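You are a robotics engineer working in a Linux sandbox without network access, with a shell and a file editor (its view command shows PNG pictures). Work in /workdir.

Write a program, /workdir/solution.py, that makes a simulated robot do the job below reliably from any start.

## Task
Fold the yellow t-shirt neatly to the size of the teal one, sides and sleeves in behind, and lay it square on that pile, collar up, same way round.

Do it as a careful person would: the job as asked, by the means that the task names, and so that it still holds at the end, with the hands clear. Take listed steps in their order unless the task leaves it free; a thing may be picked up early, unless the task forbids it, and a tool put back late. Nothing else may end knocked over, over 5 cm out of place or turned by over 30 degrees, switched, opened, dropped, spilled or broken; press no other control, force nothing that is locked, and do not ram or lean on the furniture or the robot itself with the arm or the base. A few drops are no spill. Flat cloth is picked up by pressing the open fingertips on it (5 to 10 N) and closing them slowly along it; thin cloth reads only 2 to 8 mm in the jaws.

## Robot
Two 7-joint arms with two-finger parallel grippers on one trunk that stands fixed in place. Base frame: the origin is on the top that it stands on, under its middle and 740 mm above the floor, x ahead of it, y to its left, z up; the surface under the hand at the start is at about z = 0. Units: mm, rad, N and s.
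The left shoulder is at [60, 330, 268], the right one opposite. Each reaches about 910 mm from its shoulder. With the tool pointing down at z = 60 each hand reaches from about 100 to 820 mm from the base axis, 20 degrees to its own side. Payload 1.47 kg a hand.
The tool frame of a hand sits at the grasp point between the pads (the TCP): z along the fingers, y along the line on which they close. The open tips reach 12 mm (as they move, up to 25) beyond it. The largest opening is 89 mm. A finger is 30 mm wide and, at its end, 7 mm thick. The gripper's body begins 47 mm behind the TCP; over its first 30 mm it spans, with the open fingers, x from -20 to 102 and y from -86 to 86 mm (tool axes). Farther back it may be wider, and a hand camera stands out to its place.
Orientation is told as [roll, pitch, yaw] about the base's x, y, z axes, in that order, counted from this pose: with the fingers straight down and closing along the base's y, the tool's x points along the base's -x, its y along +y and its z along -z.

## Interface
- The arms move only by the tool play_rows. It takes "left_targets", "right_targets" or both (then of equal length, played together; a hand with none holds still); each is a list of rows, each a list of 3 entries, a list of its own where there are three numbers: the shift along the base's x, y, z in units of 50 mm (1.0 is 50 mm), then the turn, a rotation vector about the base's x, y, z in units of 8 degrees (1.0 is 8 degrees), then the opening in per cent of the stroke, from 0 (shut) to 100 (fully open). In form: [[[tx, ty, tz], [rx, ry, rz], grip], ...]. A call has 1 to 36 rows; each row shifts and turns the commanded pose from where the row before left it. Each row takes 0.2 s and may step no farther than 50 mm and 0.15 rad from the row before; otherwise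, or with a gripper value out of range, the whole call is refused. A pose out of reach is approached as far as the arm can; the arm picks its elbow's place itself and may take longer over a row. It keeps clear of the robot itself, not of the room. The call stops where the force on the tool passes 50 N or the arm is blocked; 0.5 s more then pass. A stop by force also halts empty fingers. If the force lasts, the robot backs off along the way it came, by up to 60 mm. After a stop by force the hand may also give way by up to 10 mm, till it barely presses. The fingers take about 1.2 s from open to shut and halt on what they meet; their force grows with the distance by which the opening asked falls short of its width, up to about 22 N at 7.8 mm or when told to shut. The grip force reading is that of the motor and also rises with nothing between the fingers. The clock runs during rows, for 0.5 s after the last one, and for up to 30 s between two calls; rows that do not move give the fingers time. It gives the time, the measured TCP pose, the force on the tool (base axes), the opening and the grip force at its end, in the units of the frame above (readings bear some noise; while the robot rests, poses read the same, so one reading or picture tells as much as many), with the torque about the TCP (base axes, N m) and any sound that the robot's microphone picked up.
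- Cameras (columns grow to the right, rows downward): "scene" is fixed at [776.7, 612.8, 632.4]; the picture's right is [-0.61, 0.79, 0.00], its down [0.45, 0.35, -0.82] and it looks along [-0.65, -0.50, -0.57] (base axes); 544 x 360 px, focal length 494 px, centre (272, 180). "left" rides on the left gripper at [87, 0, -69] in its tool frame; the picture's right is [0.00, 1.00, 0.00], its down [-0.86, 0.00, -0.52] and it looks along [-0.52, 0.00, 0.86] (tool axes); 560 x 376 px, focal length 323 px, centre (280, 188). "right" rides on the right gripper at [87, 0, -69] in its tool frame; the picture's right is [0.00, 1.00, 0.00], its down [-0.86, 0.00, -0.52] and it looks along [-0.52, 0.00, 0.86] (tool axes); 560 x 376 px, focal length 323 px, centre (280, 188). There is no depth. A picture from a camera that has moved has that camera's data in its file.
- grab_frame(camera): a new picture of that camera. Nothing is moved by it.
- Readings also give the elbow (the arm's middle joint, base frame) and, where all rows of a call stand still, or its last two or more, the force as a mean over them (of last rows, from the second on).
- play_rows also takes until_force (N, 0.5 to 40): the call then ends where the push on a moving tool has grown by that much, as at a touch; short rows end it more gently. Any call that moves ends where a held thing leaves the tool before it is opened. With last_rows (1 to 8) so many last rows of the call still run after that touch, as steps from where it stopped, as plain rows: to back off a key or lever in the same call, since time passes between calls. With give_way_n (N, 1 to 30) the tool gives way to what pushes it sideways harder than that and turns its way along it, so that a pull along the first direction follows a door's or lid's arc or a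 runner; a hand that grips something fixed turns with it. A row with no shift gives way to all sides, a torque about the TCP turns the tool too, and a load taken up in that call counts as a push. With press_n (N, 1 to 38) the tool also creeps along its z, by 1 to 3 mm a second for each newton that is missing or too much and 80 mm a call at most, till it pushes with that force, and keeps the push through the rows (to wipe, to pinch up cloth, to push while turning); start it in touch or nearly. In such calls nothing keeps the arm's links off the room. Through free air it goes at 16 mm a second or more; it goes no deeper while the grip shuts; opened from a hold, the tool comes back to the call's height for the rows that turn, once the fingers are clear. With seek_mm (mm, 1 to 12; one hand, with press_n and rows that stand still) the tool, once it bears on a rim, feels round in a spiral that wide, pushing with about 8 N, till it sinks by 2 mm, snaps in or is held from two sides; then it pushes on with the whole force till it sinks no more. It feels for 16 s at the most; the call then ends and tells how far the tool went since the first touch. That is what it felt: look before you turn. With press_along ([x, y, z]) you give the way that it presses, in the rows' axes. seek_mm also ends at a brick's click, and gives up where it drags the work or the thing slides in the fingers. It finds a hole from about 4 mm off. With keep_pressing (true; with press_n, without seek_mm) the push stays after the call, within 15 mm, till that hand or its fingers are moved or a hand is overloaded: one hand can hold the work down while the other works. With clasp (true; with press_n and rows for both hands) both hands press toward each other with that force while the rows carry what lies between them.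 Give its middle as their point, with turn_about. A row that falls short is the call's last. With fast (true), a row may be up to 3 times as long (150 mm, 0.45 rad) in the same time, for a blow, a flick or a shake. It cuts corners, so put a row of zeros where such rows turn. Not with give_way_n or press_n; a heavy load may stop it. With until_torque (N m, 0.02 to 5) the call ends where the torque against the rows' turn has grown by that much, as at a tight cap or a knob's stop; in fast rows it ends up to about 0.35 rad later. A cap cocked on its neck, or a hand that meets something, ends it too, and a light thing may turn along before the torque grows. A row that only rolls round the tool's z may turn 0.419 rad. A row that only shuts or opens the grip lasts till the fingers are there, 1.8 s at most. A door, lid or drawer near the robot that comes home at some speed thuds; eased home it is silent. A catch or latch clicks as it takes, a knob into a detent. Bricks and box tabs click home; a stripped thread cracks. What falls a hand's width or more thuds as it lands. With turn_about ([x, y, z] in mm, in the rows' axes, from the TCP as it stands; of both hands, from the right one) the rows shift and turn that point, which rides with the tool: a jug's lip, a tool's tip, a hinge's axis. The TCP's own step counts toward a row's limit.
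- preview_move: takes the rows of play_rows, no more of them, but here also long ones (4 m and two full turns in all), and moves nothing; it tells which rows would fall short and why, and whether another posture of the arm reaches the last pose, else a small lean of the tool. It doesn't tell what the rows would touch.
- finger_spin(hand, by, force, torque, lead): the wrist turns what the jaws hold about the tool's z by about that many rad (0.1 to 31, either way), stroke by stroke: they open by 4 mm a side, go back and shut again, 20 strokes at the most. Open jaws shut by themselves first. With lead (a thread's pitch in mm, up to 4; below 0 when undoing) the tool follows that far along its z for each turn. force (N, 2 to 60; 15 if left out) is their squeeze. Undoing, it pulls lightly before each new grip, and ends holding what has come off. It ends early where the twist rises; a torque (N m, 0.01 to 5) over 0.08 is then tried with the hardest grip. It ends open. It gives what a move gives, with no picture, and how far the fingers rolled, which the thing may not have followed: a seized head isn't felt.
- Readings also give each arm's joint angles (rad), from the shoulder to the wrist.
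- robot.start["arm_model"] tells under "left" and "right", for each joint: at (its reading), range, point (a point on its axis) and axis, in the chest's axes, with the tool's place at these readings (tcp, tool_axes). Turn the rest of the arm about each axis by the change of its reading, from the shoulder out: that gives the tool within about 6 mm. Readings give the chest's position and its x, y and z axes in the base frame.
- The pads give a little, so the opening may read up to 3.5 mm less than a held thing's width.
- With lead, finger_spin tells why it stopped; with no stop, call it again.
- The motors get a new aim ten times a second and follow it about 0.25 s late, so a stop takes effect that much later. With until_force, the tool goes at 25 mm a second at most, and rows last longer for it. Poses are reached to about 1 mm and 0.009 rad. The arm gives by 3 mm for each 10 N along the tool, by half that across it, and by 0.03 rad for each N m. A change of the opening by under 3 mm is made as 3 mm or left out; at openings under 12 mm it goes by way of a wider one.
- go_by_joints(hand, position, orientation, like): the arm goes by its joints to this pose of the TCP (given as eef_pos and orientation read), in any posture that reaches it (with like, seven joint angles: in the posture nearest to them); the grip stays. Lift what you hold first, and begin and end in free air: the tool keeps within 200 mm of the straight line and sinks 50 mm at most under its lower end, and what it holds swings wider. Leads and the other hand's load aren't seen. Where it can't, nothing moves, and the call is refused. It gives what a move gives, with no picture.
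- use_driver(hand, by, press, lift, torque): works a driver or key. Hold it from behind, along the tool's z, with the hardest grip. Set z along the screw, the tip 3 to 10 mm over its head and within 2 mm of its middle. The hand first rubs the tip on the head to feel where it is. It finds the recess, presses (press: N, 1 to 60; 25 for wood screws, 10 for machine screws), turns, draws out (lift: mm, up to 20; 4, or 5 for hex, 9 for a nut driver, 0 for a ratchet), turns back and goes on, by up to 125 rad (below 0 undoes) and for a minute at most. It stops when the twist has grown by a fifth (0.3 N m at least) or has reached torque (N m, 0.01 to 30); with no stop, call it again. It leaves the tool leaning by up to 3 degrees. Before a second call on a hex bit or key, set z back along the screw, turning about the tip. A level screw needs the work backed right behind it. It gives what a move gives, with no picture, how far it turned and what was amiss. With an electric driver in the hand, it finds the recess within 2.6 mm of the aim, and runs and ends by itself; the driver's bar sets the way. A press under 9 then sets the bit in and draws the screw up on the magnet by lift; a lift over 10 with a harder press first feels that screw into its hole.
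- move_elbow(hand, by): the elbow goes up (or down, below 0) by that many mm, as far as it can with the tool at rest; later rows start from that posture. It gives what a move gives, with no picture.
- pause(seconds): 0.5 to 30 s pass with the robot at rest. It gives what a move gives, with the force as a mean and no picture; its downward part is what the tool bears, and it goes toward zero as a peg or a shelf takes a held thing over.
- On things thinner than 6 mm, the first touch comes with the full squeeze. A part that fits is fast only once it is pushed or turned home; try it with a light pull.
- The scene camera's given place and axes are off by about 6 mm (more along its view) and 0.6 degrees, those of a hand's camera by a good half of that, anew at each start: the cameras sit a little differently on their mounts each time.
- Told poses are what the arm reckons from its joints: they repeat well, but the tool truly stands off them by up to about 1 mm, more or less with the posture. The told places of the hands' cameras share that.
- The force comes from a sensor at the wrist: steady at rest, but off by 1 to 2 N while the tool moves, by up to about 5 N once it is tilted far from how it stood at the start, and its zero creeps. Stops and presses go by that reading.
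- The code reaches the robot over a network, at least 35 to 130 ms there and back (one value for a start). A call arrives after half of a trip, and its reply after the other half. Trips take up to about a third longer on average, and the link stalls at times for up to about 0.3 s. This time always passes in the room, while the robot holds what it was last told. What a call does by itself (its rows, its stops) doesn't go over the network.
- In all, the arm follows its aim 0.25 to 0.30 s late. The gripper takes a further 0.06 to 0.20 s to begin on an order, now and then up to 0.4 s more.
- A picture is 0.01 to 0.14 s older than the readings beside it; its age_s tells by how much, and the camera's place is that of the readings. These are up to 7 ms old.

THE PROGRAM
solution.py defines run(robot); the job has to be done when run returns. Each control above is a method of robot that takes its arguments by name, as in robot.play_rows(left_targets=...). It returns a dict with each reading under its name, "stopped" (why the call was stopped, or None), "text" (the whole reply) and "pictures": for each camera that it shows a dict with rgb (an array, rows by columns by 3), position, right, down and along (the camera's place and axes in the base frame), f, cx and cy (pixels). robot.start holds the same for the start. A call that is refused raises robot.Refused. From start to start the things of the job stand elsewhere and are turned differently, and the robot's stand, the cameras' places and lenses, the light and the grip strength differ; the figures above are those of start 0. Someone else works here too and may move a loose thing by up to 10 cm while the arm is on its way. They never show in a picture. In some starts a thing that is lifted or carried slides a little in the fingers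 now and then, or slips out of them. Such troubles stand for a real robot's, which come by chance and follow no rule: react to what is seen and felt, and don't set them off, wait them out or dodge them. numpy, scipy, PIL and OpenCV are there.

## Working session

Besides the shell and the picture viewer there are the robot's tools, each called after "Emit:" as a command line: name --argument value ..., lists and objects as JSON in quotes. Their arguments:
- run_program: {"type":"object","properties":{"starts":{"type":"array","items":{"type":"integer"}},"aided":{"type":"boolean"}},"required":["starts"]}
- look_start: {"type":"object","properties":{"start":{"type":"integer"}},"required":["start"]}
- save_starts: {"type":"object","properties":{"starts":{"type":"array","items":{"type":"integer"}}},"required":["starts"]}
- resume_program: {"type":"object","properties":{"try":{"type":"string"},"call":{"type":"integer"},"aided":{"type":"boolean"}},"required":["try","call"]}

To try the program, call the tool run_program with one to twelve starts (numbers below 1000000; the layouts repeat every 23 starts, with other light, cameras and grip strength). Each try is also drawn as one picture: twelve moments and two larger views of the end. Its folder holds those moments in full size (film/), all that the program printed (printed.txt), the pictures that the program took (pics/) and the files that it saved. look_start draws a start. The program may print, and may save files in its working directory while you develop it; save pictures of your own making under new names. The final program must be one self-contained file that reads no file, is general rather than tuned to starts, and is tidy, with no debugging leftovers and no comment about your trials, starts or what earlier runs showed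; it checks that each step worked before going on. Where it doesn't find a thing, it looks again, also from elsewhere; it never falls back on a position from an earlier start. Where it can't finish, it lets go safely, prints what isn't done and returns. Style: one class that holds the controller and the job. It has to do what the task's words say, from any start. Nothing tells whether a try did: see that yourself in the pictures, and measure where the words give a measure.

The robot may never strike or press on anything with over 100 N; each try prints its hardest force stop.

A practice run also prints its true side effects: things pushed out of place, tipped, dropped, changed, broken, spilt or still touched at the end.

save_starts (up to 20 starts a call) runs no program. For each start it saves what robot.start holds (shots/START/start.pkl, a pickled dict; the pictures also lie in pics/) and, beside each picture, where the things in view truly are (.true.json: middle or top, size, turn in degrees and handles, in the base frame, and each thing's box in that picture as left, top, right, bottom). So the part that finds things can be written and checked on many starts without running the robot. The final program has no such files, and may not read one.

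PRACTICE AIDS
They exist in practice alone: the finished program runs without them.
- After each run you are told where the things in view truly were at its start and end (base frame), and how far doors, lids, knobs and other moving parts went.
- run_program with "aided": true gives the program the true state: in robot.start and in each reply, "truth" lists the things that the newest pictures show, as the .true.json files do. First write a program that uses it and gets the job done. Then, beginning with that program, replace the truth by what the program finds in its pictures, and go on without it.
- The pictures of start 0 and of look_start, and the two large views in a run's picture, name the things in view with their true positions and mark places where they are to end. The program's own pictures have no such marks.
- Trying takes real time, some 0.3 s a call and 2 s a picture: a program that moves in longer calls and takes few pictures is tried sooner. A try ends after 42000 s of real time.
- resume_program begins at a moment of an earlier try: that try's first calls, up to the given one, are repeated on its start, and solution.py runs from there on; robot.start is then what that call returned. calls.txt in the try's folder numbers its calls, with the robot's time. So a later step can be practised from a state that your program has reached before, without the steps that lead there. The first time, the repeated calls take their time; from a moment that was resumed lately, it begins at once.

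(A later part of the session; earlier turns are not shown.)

View /tmp/s.png

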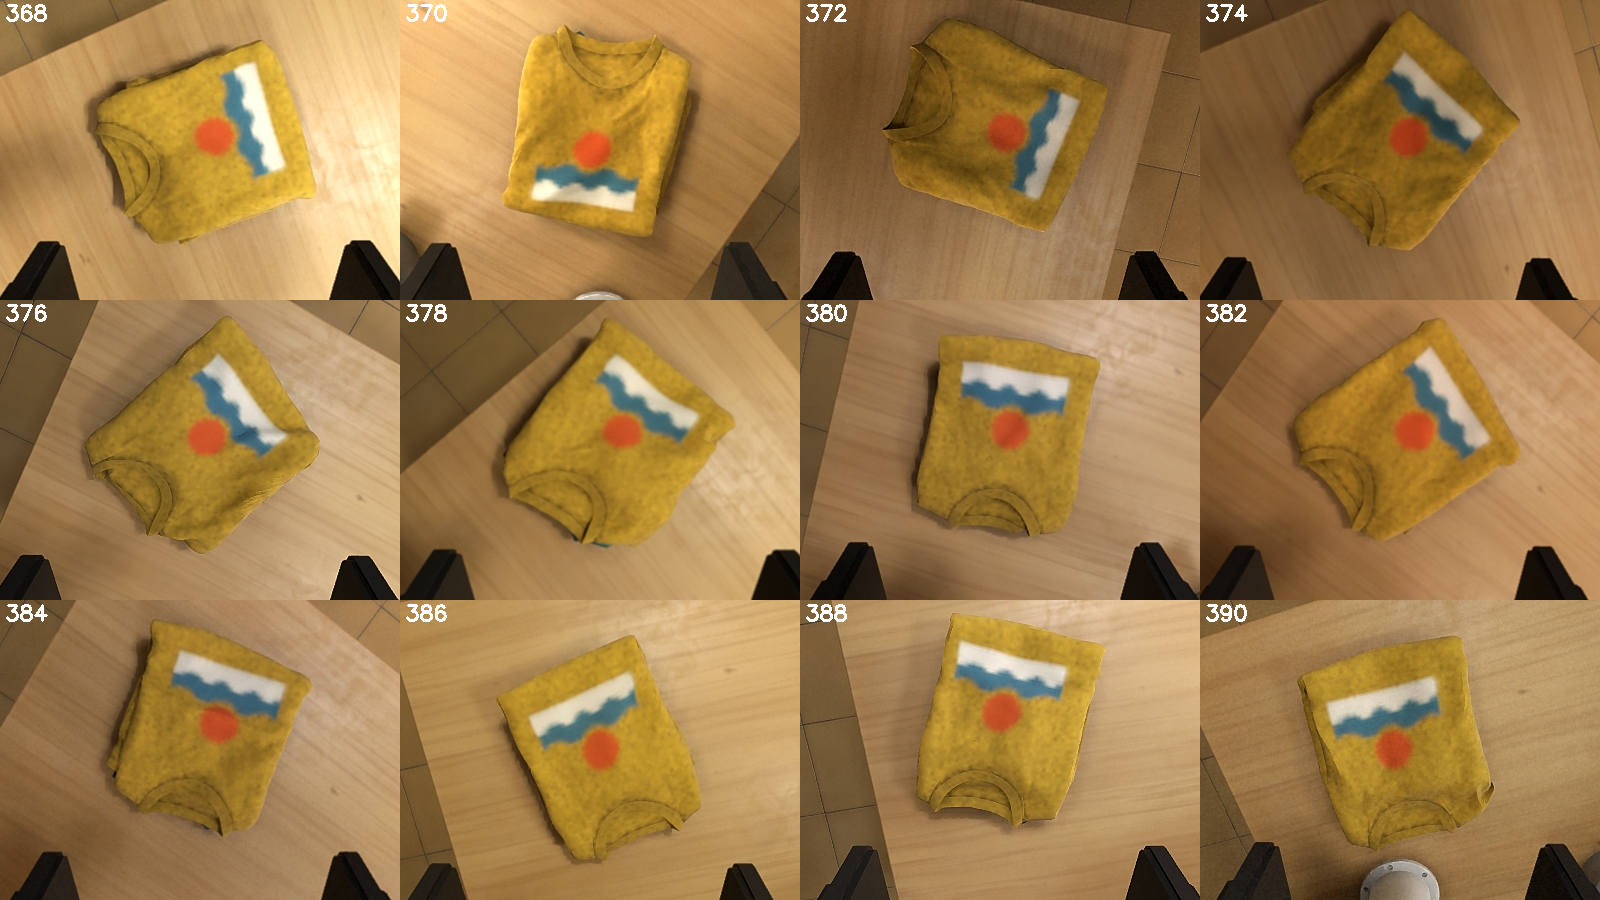

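```bash
cd /workdir && ls && wc -l main.py && cat main.py | head -420
```

```text
base.py
dev.py
devtail.py
ed.py
exp.py
m.sh
main.py
main_008.py
main_010.py
main_014.py
main_015.py
main_016.py
main_017.py
main_017pre.py
main_017ref.py
main_018.py
main_023.py
main_v0.py
mi.sh
mk.py
mm.sh
mock0.py
mon.log
mon.sh
mosaic.py
off.py
pics
pk.py
reach.json
runs
sheet.py
shots
sim
solution.py
start0
t009.py
t011.py
t012.py
t016.py
t019.py
t021.py
t_fold.py
t_rec.py
t_rec2.py
t_room.py
t_stack.py
t_table.py
view
viz.py
1579 main.py
"""Spread the yellow t-shirt, fold it to the size of the teal one and lay it on that pile.

Places and directions on the table are complex numbers, x + iy in mm.  Places on the shirt are
u + iv: u across from its middle, v down from its collar.  A Frame maps the one to the other.
"""
import contextlib
import itertools
from collections import namedtuple

import cv2
import numpy as np
from scipy.ndimage import distance_transform_edt
from scipy.spatial import cKDTree
from scipy.spatial.transform import Rotation

HANDS = ("left", "right")
OTHER = {"left": "right", "right": "left"}
SIDE = {"left": 1, "right": -1}
DOWN = np.diag([-1.0, 1.0, -1.0])
STROKE = 89.0
TIP = 24.0
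TIP_BY_GAP = (22, 44, 62, 89), (24.5, 23.3, 20.0, 12.0)
FINGER = 7.0
HOVER = 75.0
PILE_TOP = 42.0
PILE_RIM = 10 + 14j
POSTURE = [-0.87, -0.58, 0.0, 2.29, 0.0, 1.43, 0.0]

QUARTERS = 1j ** np.arange(4)
CELL = 2.0
CORNER = -200 - 900j
GRID = CORNER + CELL * (np.arange(640)[:, None] + 1j * np.arange(1000))

COLLAR, SHOULDER, SLEEVE, CUFF, ARMPIT, HEM = 49 + 0j, 140 + 44j, 248 + 112j, 204 + 196j, 160 + 186j, 158 + 437j
HALF = np.array([10j, COLLAR, 55 + 12j, SHOULDER, SLEEVE, CUFF, ARMPIT, HEM])
PATTERN = np.r_[HALF, -HALF[:0:-1].conj()]

# One half of the table area that the shirt brushes over when it is laid down behind two hands.
DIAGONAL_DRAPE = np.array([250 + 20j, 170 - 310j])
SLEEVE_DRAPE = np.array([240 + 20j, 240 - 60j, 170 - 90j, 170 - 330j])
SIDE_DRAPE = np.array([190 + 20j, 220 - 300j, 170 - 400j])
HEM_DRAPE = np.array([160 + 20j, 160 - 225j, 215 - 225j, 225 - 360j, 130 - 422j])

# Shares of its length and of its height at the poses of a stroke that folds the cloth over.
FOLDING_STROKE = (0.04, 0.3), (0.22, 0.8), (0.5, 1), (0.78, 0.75), (0.96, 0.25), (1, 0)

Pose = namedtuple("Pose", "at height yaw lean gap", defaults=(None, None, None, None, None))
Grasp = namedtuple("Grasp", "edge out depth gap")
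Plan = namedtuple("Plan", "grasps level flight carry")
Lay = namedtuple("Lay", "cost grasps frame side span drape swap", defaults=[False])
View = namedtuple("View", "seen cloth ink teal rim")
Top = namedtuple("Top", "frame size rim printed")


class Hitch(Exception):
    """A step did not work out."""


class Frame(namedtuple("Frame", "origin turn")):
    """A place and a direction on the table, or arrays of them."""

    def world(self, w):
        return self.origin + self.turn * w

    def local(self, z):
        return (z - self.origin) / self.turn

    def pick(self, index):
        return Frame(self.origin[index], self.turn[index])

    def joined(self, other):
        return Frame(np.append(self.origin, other.origin), np.append(self.turn, other.turn))

    def off(self, other):
        """How far this frame is from another, counting a radian as 150 mm."""
        return np.abs(self.origin - other.origin) + 150 * np.abs(self.turn - other.turn)

    def advanced(self, shift, angle):
        """This frame after a steady motion, given in its own axes."""
        chord = shift * np.exp(0.5j * angle) * np.sinc(angle / 2 / np.pi)
        return Frame(self.world(chord), self.turn * np.exp(1j * angle))

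    def motion_to(self, goal):
        """The steady motion, as shift and angle, that takes this frame to another."""
        angle = np.angle(goal.turn / self.turn)
        return self.local(goal.origin) * np.exp(-0.5j * angle) / np.sinc(angle / 2 / np.pi), angle


def row(gap, shift=(0, 0, 0), spin=(0, 0, 0)):
    """A row for play_rows from the gap of the jaws and a shift in mm and a rotation vector in degrees."""
    return [np.divide(shift, 50).tolist(), np.divide(spin, 8).tolist(), float(gap / STROKE * 100)]


def unit(z):
    return z / np.maximum(np.abs(z), 1e-9)


def along(z, direction):
    return (z * np.conj(direction)).real


def across(z, direction):
    return (z * np.conj(direction)).imag


def flank(w, side):
    """A place on the shirt, mirrored if side is -1."""
    return side * np.real(w) + 1j * np.imag(w)


def xy(z):
    return np.stack([np.real(z), np.imag(z)], -1)


def nearest(angle, to, period=2 * np.pi):
    """An angle, changed by whole periods to lie near another."""
    return to + (angle - to + period / 2) % period - period / 2


def short(margin, wanted=0.0):
    """By how much a margin falls short of what is wanted."""
    return np.maximum(wanted - margin, 0.0)


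def pinch_cost(margin):
    return short(margin, 12) + 0.1 * short(margin, 70)


def combinations(*axes):
    return [axis.ravel() for axis in np.meshgrid(*axes)]


def best_few(cost, frames, count, spacing=80.0):
    """Indices of the cheapest frames that differ clearly from one another."""
    cost, found = cost.copy(), []
    for _ in range(count):
        found.append(cost.argmin())
        cost[frames.off(frames.pick(found[-1])) < spacing] = np.inf
    return np.array(found)


def miss(frames, goal):
    """Cost of leaving the pile at some frames and not at its goal."""
    shift, turn = np.abs(frames.origin - goal.origin), np.abs(frames.turn - goal.turn)
    return 0.4 * shift + 50 * turn + 3 * short(22 - shift) + 300 * short(0.22 - turn)


def off_segment(z, a, b):
    return np.abs(a + (b - a) * np.clip(((z - a) / (b - a + 1e-9)).real, 0, 1) - z)


def trace(polygon, step):
    """Evenly spaced points round a closed polygon."""
    loop = np.r_[polygon, polygon[:1]]
    length = np.r_[0, np.cumsum(np.abs(np.diff(loop)))]
    return np.interp(np.arange(0, length[-1] - step / 2, step), length, loop)


def cells(z):
    """Rows and columns of places in a map of the table."""
    k = (np.asarray(z) - CORNER) / CELL
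    return (np.rint(k.real).astype(int).clip(0, GRID.shape[0] - 1),
            np.rint(k.imag).astype(int).clip(0, GRID.shape[1] - 1))


def paint(polygon):
    rows, columns = cells(polygon)
    return cv2.fillPoly(np.zeros(GRID.shape, np.uint8), [np.c_[columns, rows].astype(np.int32)], 1) > 0


def morph(mask, operation, size):
    disc = cv2.getStructuringElement(cv2.MORPH_ELLIPSE, (int(size / CELL) | 1,) * 2)
    return cv2.morphologyEx(mask.astype(np.uint8), operation, disc) > 0


def outline(mask):
    """The anticlockwise rim of the largest patch in a map, or None."""
    contours = cv2.findContours(mask.astype(np.uint8), cv2.RETR_EXTERNAL, cv2.CHAIN_APPROX_NONE)[0]
    contour = max(contours, key=cv2.contourArea, default=None)
    if contour is None or cv2.contourArea(contour) * CELL ** 2 < 900:
        return None
    rim = GRID[contour[:, 0, 1], contour[:, 0, 0]]
    rim = (np.roll(rim, 1) + rim + np.roll(rim, -1)) / 3
    return trace(rim if across(np.roll(rim, -1), rim).sum() > 0 else rim[::-1], 4.0)


def corners(rim, reach=7, least=0.6):
    """Place, outward direction and sharpness of the convex corners of a rim."""
    ahead, behind = unit(np.roll(rim, -reach) - rim), unit(rim - np.roll(rim, reach))
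    bend = np.angle(ahead * behind.conj())
    peak = np.max([np.roll(bend, k) for k in range(-reach, reach + 1)], axis=0)
    return [(rim[k], unit(behind[k] - ahead[k]), bend[k]) for k in np.nonzero((bend == peak) & (bend > least))[0]]


def register(rim, shape, frame, limits=(30, 20, 14, 10, 8, 8)):
    """Move a frame so that the polygon lies on the rim; gives the frame and the rim points that agree."""
    points = trace(shape, 4.0)
    tangents, tree = unit(np.roll(points, -1) - np.roll(points, 1)), cKDTree(xy(points))
    heading = unit(np.roll(rim, -3) - np.roll(rim, 3))
    for limit in limits:
        w = frame.local(rim)
        distance, k = tree.query(xy(w))
        agree = (distance < limit) & (along(heading / frame.turn, tangents[k]) > 0.9)
        if agree.sum() < 10:
            break
        w, k = w[agree], k[agree]
        middle, normal = w.mean(), 1j * tangents[k]
        system = np.c_[normal.real, normal.imag, along(1j * (w - middle), normal) / 100]
        step = np.linalg.solve(system.T @ system + np.eye(3), system.T @ along(w - points[k], normal))
        twist = np.exp(1j * step[2] / 100)
        frame = Frame(frame.world(middle * (1 - twist) + step[0] + 1j * step[1]), frame.turn * twist)
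    return frame, agree


class ShirtFolder:
    """Drives the two arms and does the job one step at a time, with a look at the result after each step."""

    PATIENCE = 1800.0            # s, after which the job is given up
    ROUND = 500.0                # s, needed to spread and fold the shirt once more
    MISFIT = 45.0                # largest error in the outline of a partly folded shirt
    AWKWARD = 380.0              # folding cost above which a flat shirt is rather laid out anew
    FLAW = 22.0                  # largest error in the edges of the shirt on the pile
    BULGE = 27.0                 # how much wider than the pile the folded shirt may be before it is stacked
    DIAGONAL = 462.0             # least length of a shirt that is drawn out between a sleeve and a corner of its hem

    PINCH_PRESS = 7.0            # N
    CORNER_GRASP = (34.0, 50.0)  # the inner finger's depth in the cloth, and the gap of the jaws
    SIDE_GRASP = (24.0, 39.0)
    HEM_GRASP = (24.0, 40.0)
    PACKET_GRASP = (45.0, 62.0)

    SIDE_ARC = 0.33              # height of a folding stroke as a share of its length
    HALF_ARC = 0.3
    CREASE = 4.0                 # cloth taken up by the crease of the last fold

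    PACKET_SPAN = 138.0          # least distance between the grasps on the folded shirt
    PACKET_TILT = 0.12           # lean of the fingers that take it
    PACKET_PEEL = 110.0          # how far the hands go towards the collar as they lift it
    PACKET_SWING = 1.5           # largest turn while it is carried
    PACKET_DRAG = 15.0           # how far it is drawn over the pile to straighten it
    PACKET_DROP = 22.0           # height above the pile at which it is let go
    PACKET_BITE = 5.0            # least opening of jaws that hold all its layers

    SLIDE_PRESS = 18.0           # N, so that the shirts of the pile slide as one
    PUSH_LEAN = 0.08             # nearly upright fingers do not wedge under the pile
    PUSH_HEIGHT = -7.0           # leaves the open fingertips just above the table
    GYRATION = 140.0             # how strongly the pushed pile resists turning

    def __init__(self, robot):
        self.robot = robot
        self.state = robot.start
        self.base = {h: complex(*robot.start["arm_model"][h]["point"][0][:2]) for h in HANDS}
        self.gap = {h: STROKE for h in HANDS}
        self.holding = set()
        self.edges = []          # outward normal and distance of each edge of the table

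        self.pile = None         # frame of the pile
        self.size = None
        self.home = None         # frame of the pile where it belongs
        self.touched = False     # whether the robot may have moved the pile since it was last measured
        self.barred = []         # moves of the pile that the arms could not make

        self.view = None         # latest map of the shirt
        self.spot = None         # where to look for it
        self.ends = []           # where the hands last let go of it
        self.missed = []         # tips by which it did not come up
        self.frame = None        # its frame, once it is recognised
        self.unfit = []          # frames in which it could not be folded, or the pile not be loaded
        self.folds = []
        self.stacked = False
        self.seat = None         # motion from the stacked shirt's frame to the pile's
        self.neat = False

        self.draws = self.lays = self.swaps = self.restarts = self.refolds = self.retry = 0
        self.attempts = []

    # ------------------------------------------------------------------ moving

    def bearing(self, hand, at):
        return np.angle(at - self.base[hand])

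    def tool(self, hand):
        """Measured place and rotation of the tool frame."""
        turn = Rotation.from_euler("xyz", self.state[hand + "_orientation"]).as_matrix() @ DOWN
        return np.array(self.state[hand + "_eef_pos"], float), turn

    def pose(self, hand):
        """Measured pose: the fingertips' place, the side the camera is on and the way the fingers lean."""
        place, turn = self.tool(hand)
        tip = place + TIP * turn[:, 2]
        at = complex(*tip[:2])
        lean = unit(complex(*turn[:2, 2])) * np.arccos(np.clip(-turn[2, 2], -1, 1))
        upright = Rotation.from_rotvec([-lean.imag, lean.real, 0]).apply(turn[:, 0])
        wound = self.bearing(hand, at) + SIDE[hand] * self.state[hand + "_joint angles"][6]
        return Pose(at, tip[2], nearest(np.arctan2(upright[1], upright[0]), wound), lean, self.gap[hand])

    @staticmethod
    def tool_at(pose):
        turn = Rotation.from_rotvec([pose.lean.imag, -pose.lean.real, 0]) * Rotation.from_euler("z", pose.yaw + np.pi)
        turn = turn.as_matrix() @ DOWN
        return np.r_[xy(pose.at), pose.height] - TIP * turn[:, 2], turn

    def stretch_lean(self, hand, at, height):
        """The least lean of the fingers away from the arm's base with which the arm reaches a place."""
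        lean = np.radians(np.arange(71))
        out = abs(at - self.base[hand]) - 271 * np.sin(lean) - 76 * np.cos(lean)
        wrist = np.hypot(out, height - 268 + 271 * np.cos(lean) - 76 * np.sin(lean))
        return lean[np.argmin(wrist.clip(615))] * unit(at - self.base[hand])

    def complete(self, hand, path):
        """Fill what the poses of a path leave open from the pose before; the lean comes from the reach."""
        poses = [self.pose(hand)]
        for pose in path:
            lean = pose.lean
            pose = Pose(*(old if new is None else new for new, old in zip(pose, poses[-1])))
            if lean is None:
                pose = pose._replace(lean=self.stretch_lean(hand, pose.at, pose.height))
            poses.append(pose)
        return poses

    def rows(self, paths, step, turn, dwell=0):
        """Rows for play_rows that take the hands along paths of equally many poses."""
        poses = {h: self.complete(h, path) for h, path in paths.items()}
        rows = {h: [] for h in paths}
        last = {h: self.tool(h) for h in paths}
        for k in range(len(next(iter(paths.values())))):
            legs = {h: (poses[h][k], poses[h][k + 1]) for h in paths}
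            count = int(max(max(np.hypot(abs(b.at - a.at), b.height - a.height) / step,
                                (abs(b.yaw - a.yaw) + abs(b.lean - a.lean)) / turn) for a, b in legs.values())) + 1
            for (h, (a, b)), share in itertools.product(legs.items(), np.arange(1, count + 1) / count):
                place, rotation = self.tool_at(Pose(*(p + (q - p) * share for p, q in zip(a, b))))
                spin = Rotation.from_matrix(rotation @ last[h][1].T).as_rotvec(degrees=True)
                rows[h].append(row(b.gap, place - last[h][0], spin))
                last[h] = place, rotation
        return {h: rows[h] + [row(poses[h][-1].gap)] * dwell for h in paths}

    def play(self, rows, **options):
        """Run rows, in as many calls as it takes; False if cloth that merely clung to empty fingers ended them."""
        for k in range(0, len(next(iter(rows.values()))), 36):
            part = {h: r[k:k + 36] for h, r in rows.items()}
            self.state = self.robot.play_rows(**{h + "_targets": r for h, r in part.items()}, **options)
            self.gap.update({h: r[-1][2] * STROKE / 100 for h, r in part.items()})
            if self.state["stopped"]:
                if "until_force" in options:
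                    break
                if self.holding or "left the tool" not in self.state["stopped"]:
                    raise Hitch(self.state["stopped"])
                return False
        return True

    def move(self, paths, step=45.0, dwell=0, **options):
        """Follow the paths; checks that the hands arrived and still hold what they held."""
        poses = {h: self.complete(h, path) for h, path in paths.items()}
        self.touched |= any(self.off_pile(pose.at) < 250 for hand in self.holding & set(poses) for pose in poses[hand])
        if not self.play(self.rows(paths, step, 0.135, dwell), **options):
            track = np.array([[(*xy(p.at), p.height) for p in path] for path in poses.values()])
            now = np.array([[(*xy(p.at), p.height)] for p in map(self.pose, poses)])
            legs, done = np.diff(track, axis=1), now - track[:, :-1]
            detour = np.linalg.norm(done, axis=2) + np.linalg.norm(legs - done, axis=2) - np.linalg.norm(legs, axis=2)
            reached = detour.sum(axis=0).argmin()
            return self.move({h: path[reached + 1:] for h, path in poses.items()}, step, dwell, **options)
        for hand in self.holding:
            if self.gap[hand] == 0 and self.state[hand + "_gripper_width"] < 0.7:
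                raise Hitch(f"the cloth slipped from the {hand} hand")
        for hand, path in poses.items():
            now = self.pose(hand)
            if not options and np.hypot(abs(now.at - path[-1].at), now.height - path[-1].height) > 30:
                raise Hitch(f"the {hand} hand fell short")

    def feasible(self, paths):
        rows = self.rows(paths, 400.0, 1.0)
        try:
            reply = self.robot.preview_move(**{h + "_targets": r[:36] for h, r in rows.items()})
        except self.robot.Refused:
            return True
        return "fall short" not in reply["text"]

    def swing(self, hand, start, end, heights):
        """Poses at the given heights on the way from one place to another, round the arm's base and the mast."""
        base, poses = self.base[hand], []
        for k, height in enumerate(heights):
            share = (k + 1) / (len(heights) + 1)
            radius = np.interp(share, (0, 1), (abs(start - base), abs(end - base)))
            angle = np.interp(share, (0, 1), (self.bearing(hand, start), self.bearing(hand, end)))
            at = base + max(radius, 250) * np.exp(1j * angle)
            poses.append(Pose(max(at.real, min(170, 340 - 1.2 * abs(at.imag))) + 1j * at.imag, height))
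        return poses

    def raised(self, hand, height, shift=0j):
        """The pose of a hand at another height, leaning no less than the reach demands."""
        now = self.pose(hand)
        at = now.at + shift
        return Pose(at, height, lean=max(now.lean, self.stretch_lean(hand, at, height), key=abs))

    def flight(self, hand, goal):
        """Poses that take a hand to a goal, well above the table."""
        now, goal = self.pose(hand), self.complete(hand, [goal])[-1]
        path, shares = [self.raised(hand, max(now.height, HOVER + 25))], np.array([1, 2]) / 3
        heights = np.maximum(now.height + (goal.height - now.height) * shares, HOVER + 45)
        for share, pose in zip(shares, self.swing(hand, now.at, goal.at, heights)):
            lean = max(now.lean + (goal.lean - now.lean) * share, self.stretch_lean(hand, *pose[:2]), key=abs)
            path.append(pose._replace(yaw=now.yaw + (goal.yaw - now.yaw) * share, lean=lean, gap=goal.gap))
        return path + [goal]

    def rest(self, hand):
        angle = SIDE[hand] * np.radians(50)
        return Pose(self.base[hand] + 310 * np.exp(1j * angle), 300.0, angle, 0j, STROKE)

    def approach(self, goals, then=None):
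        """Flight paths to the goals if they, and the paths to follow, can be run; an idle hand makes way."""
        paths = {h: self.flight(h, goal) + (then[h] if then else []) for h, goal in goals.items()}
        idle = [h for h in HANDS if h not in goals and h not in self.holding]
        for hand in idle:
            paths[hand] = self.flight(hand, self.rest(hand)) + [Pose()] * (len(paths[OTHER[hand]]) - 4)
        return {h: path[:4] for h, path in paths.items()} if self.feasible(paths) else None

    def fly(self, goals):
        paths = self.approach(goals)
        if paths is None and not self.holding:
            self.park()
```

```bash
cd /workdir && sed -n 420,830p main.py
```

```text
            self.park()
            paths = self.approach(goals)
        if paths is None:
            raise Hitch("no clear way for the arms")
        self.move(paths)

    def park(self):
        """Take both hands out of the way and the arms into their usual posture."""
        for hands in (HANDS, HANDS[:1], HANDS[1:]):
            low = {h: [self.raised(h, HOVER + 50)] for h in hands if self.pose(h).height < HOVER}
            try:
                if low:
                    self.move(low)
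            except Hitch:
                for hand in low:
                    self.raise_elbow(hand)
        for hands in (HANDS, HANDS[:1], HANDS[1:], HANDS[:1]):
            paths = {h: self.flight(h, self.rest(h)) for h in hands if not self.resting(h)}
            if paths and self.feasible(paths):
                with contextlib.suppress(Hitch):
                    self.move(paths)
        for hand in sorted(HANDS, key=lambda h: abs(self.pose(h).at - self.base[h])):
            if not self.resting(hand) or np.abs(np.subtract(self.state[hand + "_joint angles"], POSTURE)).max() > 0.3:
                place, turn = self.tool_at(self.rest(hand))
                angles = Rotation.from_matrix(turn @ DOWN).as_euler("xyz")
                with contextlib.suppress(self.robot.Refused):
                    self.state = self.robot.go_by_joints(hand=hand, position=place.tolist(),
                                                         orientation=angles.tolist(), like=POSTURE)

    def raise_elbow(self, hand):
        if abs(self.state[hand + "_joint angles"][2]) > 0.4:
            with contextlib.suppress(self.robot.Refused):
                self.state = self.robot.move_elbow(hand=hand, by=300)

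    def resting(self, hand):
        return abs(self.pose(hand).at - self.rest(hand).at) < 20

    # ------------------------------------------------------------------ seeing

    def picture(self, hand, level=0.0):
        """Maps of one camera's colours on the plane at a height, and of where they are valid."""
        shot = self.robot.grab_frame(camera=hand)["pictures"][hand]
        rgb = np.asarray(shot["rgb"], np.float32)
        rays = np.dstack([GRID.real, GRID.imag, np.full(GRID.shape, level)]) - shot["position"]
        depth = np.maximum(rays @ shot["along"], 1.0)
        columns = (shot["cx"] - 0.5 + shot["f"] * (rays @ shot["right"]) / depth).astype(np.float32)
        rows = (shot["cy"] - 0.5 + shot["f"] * (rays @ shot["down"]) / depth).astype(np.float32)
        free = np.ones(rgb.shape[:2], np.float32)
        if self.gap[hand] < STROKE - 5:
            free[212:] = 0
        finger = np.array([[0, 376], [30, 340], [100, 232], [160, 232], [182, 310], [155, 376]])
        cv2.fillPoly(free, [finger, finger * [-1, 1] + [rgb.shape[1], 0]], 0)
        rgb, free = (cv2.remap(image, columns, rows, cv2.INTER_LINEAR) for image in (rgb, free))
        return rgb + 4, free > 0.99

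    def interpret(self, pictures):
        """Sort the colours of pictures into yellow cloth, its print and the teal shirt."""
        votes, count = np.zeros((3,) + GRID.shape), 0
        for rgb, valid in pictures:
            red, green, blue = np.log(cv2.GaussianBlur(rgb, (0, 0), 0.7)).transpose(2, 0, 1)
            warmth, yellowness = red - green, green - blue - 0.7 * (red - green)
            wood = valid & (warmth > 0.05) & (yellowness < 0.55)
            level = np.clip(np.median(yellowness[wood]), 0.15, 0.4) if wood.any() else 0.28
            lit = np.maximum(red, green) > np.log(45)
            yellow = (yellowness > level + 0.33) & (warmth > 0.03) & (red > np.log(28))
            ink = lit & (((warmth > 0.62) & (yellowness < 0.3)) | (green - blue < 0.24))
            votes += np.stack([yellow, ink, (warmth < -0.3) & (green > np.log(30))]) * valid
            count = count + valid
        yellow, ink, teal = votes > 0.49 * np.maximum(count, 1)
        yellow = morph(yellow & (self.on_table(GRID) > -12), cv2.MORPH_OPEN, 6)
        ink &= morph(yellow, cv2.MORPH_CLOSE, 64)
        rim = outline(morph(yellow | ink, cv2.MORPH_CLOSE, 10))
        cloth = np.zeros(GRID.shape, bool) if rim is None else paint(rim)
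        return View(count > 0, cloth, ink & cloth, teal & ~cloth, rim)

    def lookout(self, hand, at, height, back=40.0):
        """A pose, so far back towards the arm's base, from which the camera sees a place above the fingers."""
        base, out = self.base[hand], unit(at - self.base[hand])
        spot = base + np.clip(abs(at - base) - back, 260, 640) * out
        spot = max(spot.real, min(200, 400 - 1.2 * abs(spot.imag))) + 1j * spot.imag
        sight = at - spot - 42 * out
        lean = np.radians(22) * out + unit(sight) * np.arctan2(abs(sight), height + 120)
        lean += out * short(along(lean, out), abs(self.stretch_lean(hand, spot, height)))
        return Pose(spot, height, self.bearing(hand, at), lean, STROKE)

    def nearer_hand(self, at):
        return min(HANDS, key=lambda h: abs(abs(at - self.base[h]) - 400))

    def look(self, at, level=3.0, height=500.0):
        """Map the shirt round a place, from further poses for as long as part of it is out of sight."""
        hand, pictures = self.nearer_hand(at), []
        for attempt in range(4):
            self.fly({hand: self.lookout(hand, at, height)})
            pictures.append(self.picture(hand, level))
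            view = self.view = self.interpret(pictures)
            if view.rim is None:
                break
            hidden = morph(view.cloth, cv2.MORPH_DILATE, 16) & ~view.seen
            if not hidden.any():
                break
            at = GRID[hidden].mean() + 70j * unit(at - self.base[hand]) * (attempt - 1) * (attempt > 0)
        return view

    def survey(self):
        """Look over the whole table for its edges and the shirt; gives the middle of what shows of the pile."""
        pictures = []
        for spot, lean in ((340 + 200j, 31), (310 + 560j, 35), (570 + 200j, 40)):
            spots = {"left": spot, "right": spot.conjugate()}
            self.fly({h: Pose(at, 480.0, self.bearing(h, at), np.radians(lean) * unit(at - self.base[h]), STROKE)
                      for h, at in spots.items()})
            pictures += [self.picture(h) for h in HANDS]
        self.edges = []
        self.find_edges(pictures, [self.interpret([p]) for p in pictures])
        view = self.interpret(pictures)
        if view.rim is None:
            raise Hitch("the shirt is not to be seen")
        self.spot, teal = view.rim.mean(), outline(view.teal & (self.on_table(GRID) > 0))
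        return self.spot if teal is None or self.stacked else teal.mean()

    def find_edges(self, pictures, views):
        """The table's edges are the long straight lines where the brightness falls away from the robot."""
        places, falls = [], []
        for (rgb, valid), view in zip(pictures, views):
            light = cv2.GaussianBlur(cv2.medianBlur(np.log(rgb[::2, ::2, 0]), 5), (0, 0), 1)
            fall = -(np.gradient(light, axis=0) + 1j * np.gradient(light, axis=1))
            bare = morph(valid, cv2.MORPH_ERODE, 36) & ~morph(view.cloth | view.teal, cv2.MORPH_DILATE, 70)
            keep = bare[::2, ::2] & (np.abs(fall) > 0.02)
            places.append(GRID[::2, ::2][keep])
            falls.append(unit(fall[keep]) * np.minimum(np.abs(fall[keep]) / 0.05, 1))
        places, falls = np.concatenate(places), np.concatenate(falls)

        def strongest(normal):
            distance, vote = along(places, normal), along(falls, normal)
            keep = (np.abs(vote) > 0.96 * np.abs(falls)) & (distance > 250) & (self.on_table(places) > -20)
            votes = np.convolve(np.bincount((distance[keep] / 4).astype(int), vote[keep], 400), np.ones(3), "same")
            return votes.max(), normal, 4.0 * votes.argmax() + 2

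        lines = [strongest(np.exp(1j * angle)) for angle in np.radians(np.arange(-120, 121))]
        _, normal, distance = max(lines, key=lambda line: line[0])
        self.edges.append((normal, distance))
        for side in (1j, -1j, -1):
            votes, side_normal, side_distance = strongest(normal * side)
            if votes > 150:
                self.edges.append((side_normal, side_distance))

    def top_shirt(self, at):
        """Frame, size and outline of the top shirt of the pile, or None; its middle is at 0, its collar towards -v."""
        hand = self.nearer_hand(at)
        for back in (40, 100, -20):
            self.fly({hand: self.lookout(hand, at, 330.0, back)})
            view = self.interpret([self.picture(hand, PILE_TOP + (12 if self.stacked else -4))])
            plain = view.cloth & ~view.ink if self.stacked else view.teal & (self.on_table(GRID) > -20)
            rim = outline(morph(plain, cv2.MORPH_CLOSE, 12))
            if rim is None:
                continue
            hull = cv2.convexHull(xy(rim).astype(np.float32))
            top, at = paint(hull[:, 0] @ [1, 1j]), rim.mean()
            printed = GRID[morph(top, cv2.MORPH_ERODE, 24) & ~plain & ~(view.cloth & ~view.ink)]
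            middle, size, angle = cv2.minAreaRect(hull)
            if (morph(top, cv2.MORPH_DILATE, 12) & ~view.seen).any() or min(size) < 150 or not len(printed):
                continue
            middle, turn = complex(*middle), np.exp(1j * np.radians(angle))
            quarter = max(range(4), key=lambda k: ((printed.mean() - middle) / (turn * 1j ** k)).imag)
            size = complex(*(size[::-1] if quarter % 2 else size))
            return Top(Frame(middle, turn * 1j ** quarter), size, rim, printed)
        return None

    def measure_pile(self, at):
        """Measure the pile near a place; False if it does not show whole there."""
        top = self.top_shirt(at)
        if top is None or self.pile and not self.stacked and abs(top.size + PILE_RIM - self.size) > 16:
            return False
        if self.pile is None:
            self.home, self.size = top.frame, top.size + PILE_RIM
        self.pile = top.frame.advanced(*self.seat) if self.stacked else top.frame
        return True

    def find_pile(self):
        """Measure the pile where it should be, or else wherever it is; False if the shirt covers part of it."""
        if self.pile and self.measure_pile(self.pile.origin):
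            return True
        at = self.survey()
        if self.measure_pile(at):
            return True
        if self.pile is None or self.stacked:
            raise Hitch("the pile cannot be measured")
        if self.off_pile(at) > 0:
            self.pile = self.pile._replace(origin=at)
        return False

    def track_pile(self):
        """Find the pile; if someone else has moved it, its place has moved with it."""
        before = self.pile
        if self.find_pile():
            if before and not self.touched and self.pile.off(before) > 15:
                self.home = Frame(self.home.origin + self.pile.origin - before.origin,
                                  self.home.turn * self.pile.turn / before.turn)
            self.touched = False

    def recognise(self, ends):
        """Score and frame of the pattern's best fit: to all the cloth, or to what lies behind the ends let go."""
        view = self.view
        if ends:
            line = unit(ends[1] - ends[0])
            line *= np.sign(across(GRID[view.cloth].mean() - ends[0], line))
        inner = GRID[paint(500 + PATTERN)][::37] - 500
        inner = inner[np.abs(inner.real) < 150]
        rim = view.rim[self.on_table(view.rim) > 6]
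        best, landmarks = (-np.inf, None), corners(trace(PATTERN, 4.0), least=1.1)
        for (place, out, _), (corner, bisector, _) in itertools.product(corners(view.rim), landmarks):
            frame, agree = register(rim, PATTERN, Frame(place - out / bisector * corner, out / bisector))
            spots = frame.world(inner)
            missing = (self.on_table(spots) > 6) & ~view.cloth[cells(spots)]
            score = agree.sum() - missing.sum()
            if ends:
                agree, missing = agree[across(rim - ends[0], line) > 25], missing[across(spots - ends[0], line) > 50]
                score = max(score, agree.sum() - missing.sum())
            if 4.0 * score > best[0]:
                best = (4.0 * score, frame)
        return best

    # ------------------------------------------------------------------ room and reach

    def on_table(self, z):
        return np.min([distance - along(z, normal) for normal, distance in self.edges] or [np.abs(z) * 0 + 999], axis=0)

    def off_pile(self, z):
        w = self.pile.local(z)
        x, y = np.abs(w.real) - self.size.real / 2, np.abs(w.imag) - self.size.imag / 2
        return np.hypot(np.maximum(x, 0), np.maximum(y, 0)) + np.minimum(np.maximum(x, y), 0) - 8

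    def off_feet(self, z):
        return np.min([np.abs(z - 10) - 55] + [np.abs(z - base) - 65 for base in self.base.values()], axis=0)

    def clear(self, z):
        return np.minimum(self.off_pile(z), self.off_feet(z))

    def brushing(self, frame, half):
        """How far cloth would reach into the pile if it covered a symmetric polygon."""
        rim = trace(np.r_[half, -half[::-1].conj()], 50.0)
        points = np.r_[rim, (rim[::4] + rim.mean()) / 2]
        return short(np.min([self.off_pile(frame.world(w)) for w in points], axis=0), 10)

    def reach(self, hand, z, far=740.0):
        radius = np.abs(z - self.base[hand])
        return np.min([radius - 205, far - radius, np.abs(z) - 130, np.abs(z - self.base[OTHER[hand]]) - 230,
                       np.real(z) - np.minimum(110, 180 - 1.2 * SIDE[hand] * np.imag(z))], axis=0)

    def pinchable(self, hand, z):
        return np.min([self.reach(hand, z), self.on_table(z) - 22, self.clear(z) - 18], axis=0)

    def apart(self, left, right):
        """By how much the arms clear each other with their hands at these places."""
        a, b = self.base["left"], self.base["right"]
        gap = np.minimum(off_segment(left, b, right), off_segment(right, a, left))
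        crossed = (across(b - a, left - a) * across(right - a, left - a) < 0) & \
                  (across(a - b, right - b) * across(left - b, right - b) < 0)
        return np.where(crossed, -gap, gap) - 125

    def by_both(self, left, right):
        return np.min([self.pinchable("left", left), self.pinchable("right", right), self.apart(left, right)], axis=0)

    def by_either(self, *places):
        return np.max([np.min([self.pinchable(h, z) for z in places], axis=0) for h in HANDS], axis=0)

    def by_pair(self, *stages):
        """Margin of the better way to give two hands the pairs of places, one pair after the other."""
        return np.maximum(np.min([self.by_both(a, b) for a, b in stages], axis=0),
                          np.min([self.by_both(b, a) for a, b in stages], axis=0))

    @staticmethod
    def placements(step=15, side=450):
        """Frames all over the table before the robot, turned every way."""
        x, y, angle = combinations(np.arange(60, 750, step), np.arange(-side, side + 1, step), np.arange(0, 360, 10))
        return Frame(x + 1j * y, np.exp(1j * np.radians(angle)))

    # ------------------------------------------------------------------ handling cloth

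    def yaws(self, hand, path, closings, slack):
        """Yaws along a path that close the jaws along the given lines, or within slack of them, the best first."""
        bearings = np.array([self.bearing(hand, pose.at) for pose in path])
        chain = [np.angle(1j * closings[0])]
        for closing in closings[1:]:
            chain.append(nearest(np.angle(1j * closing), chain[-1], np.pi))
        twists = sorted((np.array(chain) + k * np.pi - bearings for k in range(-2, 3)), key=lambda t: np.abs(t).max())
        limits = np.r_[2.95, np.full(len(path) - 1, 2.9 if slack < 1 else 2.5)]
        return [bearings + np.clip(t, -limits, limits)
                for t in twists if abs(t[0]) < 3.4 and np.abs(t).max() < 3.0 + slack]

    def hands_clear(self, left, right):
        """Whether the arms, the grippers and their cameras keep off each other in two poses."""
        parts, radii = np.array([0, 80, 40j, -40j]), np.array([52, 30, 26, 26])
        a, b = (pose.at + np.exp(1j * pose.yaw) * parts for pose in (left, right))
        return (np.abs(a[:, None] - b) > radii[:, None] + radii + 8).all() and self.apart(left.at, right.at) > -50

    @staticmethod
    def jaw(grasp):
        """Where the fingers meet when they have pinched up the cloth."""
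        return grasp.edge - grasp.out * (grasp.depth - FINGER)

    def footing(self, grasp):
        """The height of what the fingers press on for a grasp, or None if they would hit the pile's edge."""
        inner, outer = (self.off_pile(grasp.edge + grasp.out * (reach - grasp.depth + np.array([15j, -15j])))
                        for reach in (-FINGER / 2, grasp.gap + 1.5 * FINGER))
        return PILE_TOP if inner.max() < -14 else 0.0 if min(inner.min(), outer.min()) > 2 else None

    def plan_take(self, grasps, carry, closings, slack=0.55, tilt=0.0):
        """The flight to some grasps and the carry that is to follow, with yaws that the arms can run, or None."""
        level, *others = {self.footing(grasp) for grasp in grasps.values()}
        if level is None or others:
            return None
        paths, yaws = {}, []
        for hand, (edge, out, depth, gap) in grasps.items():
            at = edge + out * (gap / 2 + FINGER / 2 - depth)
            paths[hand] = [Pose(at, level, lean=-out * tilt if tilt else None, gap=gap)] + carry.get(hand, [])
            yaws.append(self.yaws(hand, paths[hand], [out] + closings.get(hand, []), slack))
        for choice in itertools.product(*yaws):
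            turned = {h: [p._replace(yaw=y) for p, y in zip(paths[h], chain)] for h, chain in zip(grasps, choice)}
            if len(grasps) == 2 and not all(self.hands_clear(*poses) for poses in zip(*turned.values())):
                continue
            flight = self.approach({h: path[0]._replace(height=level + HOVER) for h, path in turned.items()}, turned)
            if flight:
                shut = {h: [p._replace(gap=0.0) for p in path[1:]] for h, path in turned.items()}
                return Plan(grasps, level, flight, shut)
        return None

    def take(self, plan, thickness, trust):
        """Fly to the grasps, correct them from close by, by no more than trust, and pinch; gives the corrections."""
        grasps, level, flight, _ = plan
        self.touched |= self.off_pile(self.view.rim).min() < 150
        self.move(flight)
        errors = {h: self.sight(h, grasps[h].edge, level + thickness / 2) for h in grasps}
        errors = {h: unit(error) * min(abs(error), trust) for h, error in errors.items()}
        above = {h: flight[h][-1]._replace(at=flight[h][-1].at + errors[h]) for h in grasps}
        self.move({h: [above[h]._replace(height=level + thickness + rest) for rest in (25, 12, 4, 0)] for h in grasps})
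        self.pinch(grasps)
        return errors

    def sight(self, hand, spot, level):
        """From close by, how far the edge of the cloth lies from where the map has it."""
        close = self.interpret([self.picture(hand, level)])
        top, left = cells(spot)
        maps = [np.pad((2 * view.cloth - 1.0) * view.seen, size)[top:top + 2 * size + 1, left:left + 2 * size + 1]
                for view, size in ((close, 38), (self.view, 25))]
        match = cv2.matchTemplate(*(m.astype(np.float32) for m in maps), cv2.TM_CCORR)
        area = cv2.matchTemplate(*(np.abs(m).astype(np.float32) for m in maps), cv2.TM_CCORR)
        shifts = CELL * (np.arange(-13, 14)[:, None] + 1j * np.arange(-13, 14))
        match = match / np.maximum(area, 500) - 0.002 * np.abs(shifts)
        if match.max() < 0.55:
            raise Hitch("the shirt is not where it was")
        return shifts.flat[match.argmax()]

    def press(self, hands):
        """Lower the fingertips until they bear on what is under them."""
        for _ in range(6):
            self.play({h: [row(self.gap[h])] * 4 for h in hands}, press_n=self.PINCH_PRESS)
            if min(self.state[h + "_contact_force"][2] for h in hands) > self.PINCH_PRESS / 2:
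                return
        raise Hitch("the fingers found nothing to press on")

    def pinch(self, grasps):
        """Press the open tips on the table and sweep the outer finger up to the inner one."""
        for _ in range(3):
            self.press(grasps)
            rows, count = {}, int(max(self.gap[h] for h in grasps) / 8) + 1
            for hand, grasp in grasps.items():
                gaps = np.linspace(self.gap[hand], 0, count + 1)
                sweep = max(gaps[0] - FINGER, 0) / 2 / count
                rises = np.diff(np.interp(gaps, *TIP_BY_GAP)) - sweep * short(along(self.pose(hand).lean, grasp.out))
                rows[hand] = [row(gap, np.r_[xy(-grasp.out * sweep), rise]) for gap, rise in zip(gaps[1:], rises)]
                rows[hand] += [row(0.0)] * 2
            try:
                self.play(rows, press_n=self.PINCH_PRESS)
            except Hitch:
                self.gap.update({h: self.state[h + "_gripper_width"] for h in grasps})
                continue
            self.holding |= set(grasps)
            if min(self.state[h + "_gripper_width"] for h in grasps) > 0.7:
                return
            break
        raise Hitch("the fingers caught no cloth")

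    def release(self, tabs):
        """Open the jaws and stroke each pinched-up tab flat, the way and length given."""
        self.holding -= set(tabs)
        self.move({h: [Pose(lean=self.pose(h).lean, gap=30.0)] for h in tabs}, dwell=1)
        self.move({h: [self.raised(h, self.pose(h).height + rise, tab) for rise in (3, HOVER)]
                   for h, tab in tabs.items()}, step=30.0)

    def let_go(self):
        """Lay down whatever still hangs from a hand, open the jaws and raise the hands."""
        held = [h for h in self.holding if self.state[h + "_gripper_width"] > 0.7 and self.pose(h).height > 70]
        self.holding = set(held[:1])
        free = [h for h in HANDS if h not in self.holding]
        with contextlib.suppress(Hitch):
            self.move({h: [Pose(lean=self.pose(h).lean, gap=45.0)] for h in free}, dwell=2)
            for hand in held[:1]:
                self.move({OTHER[hand]: self.flight(OTHER[hand], self.rest(OTHER[hand]))})
                self.draw_out(hand)
        self.holding = set()
        with contextlib.suppress(Hitch):
            self.move({h: [Pose(lean=self.pose(h).lean, gap=45.0)] for h in HANDS}, dwell=2)
            self.park()

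    # ------------------------------------------------------------------ spreading

    def tip_grasp(self, tip):
        """A grasp at a tip of the cloth; of a shirt that was laid on the pile, one with both fingers on it."""
        inner, (depth, gap) = GRID[self.view.cloth & (np.abs(GRID - tip) < 45)].mean(), self.CORNER_GRASP
        on_pile = self.refolds and self.off_pile(self.spot) < -30 and self.off_pile(tip) < 20
        return Grasp(tip, unit(tip - inner), depth + 45 * bool(on_pile), gap)
```

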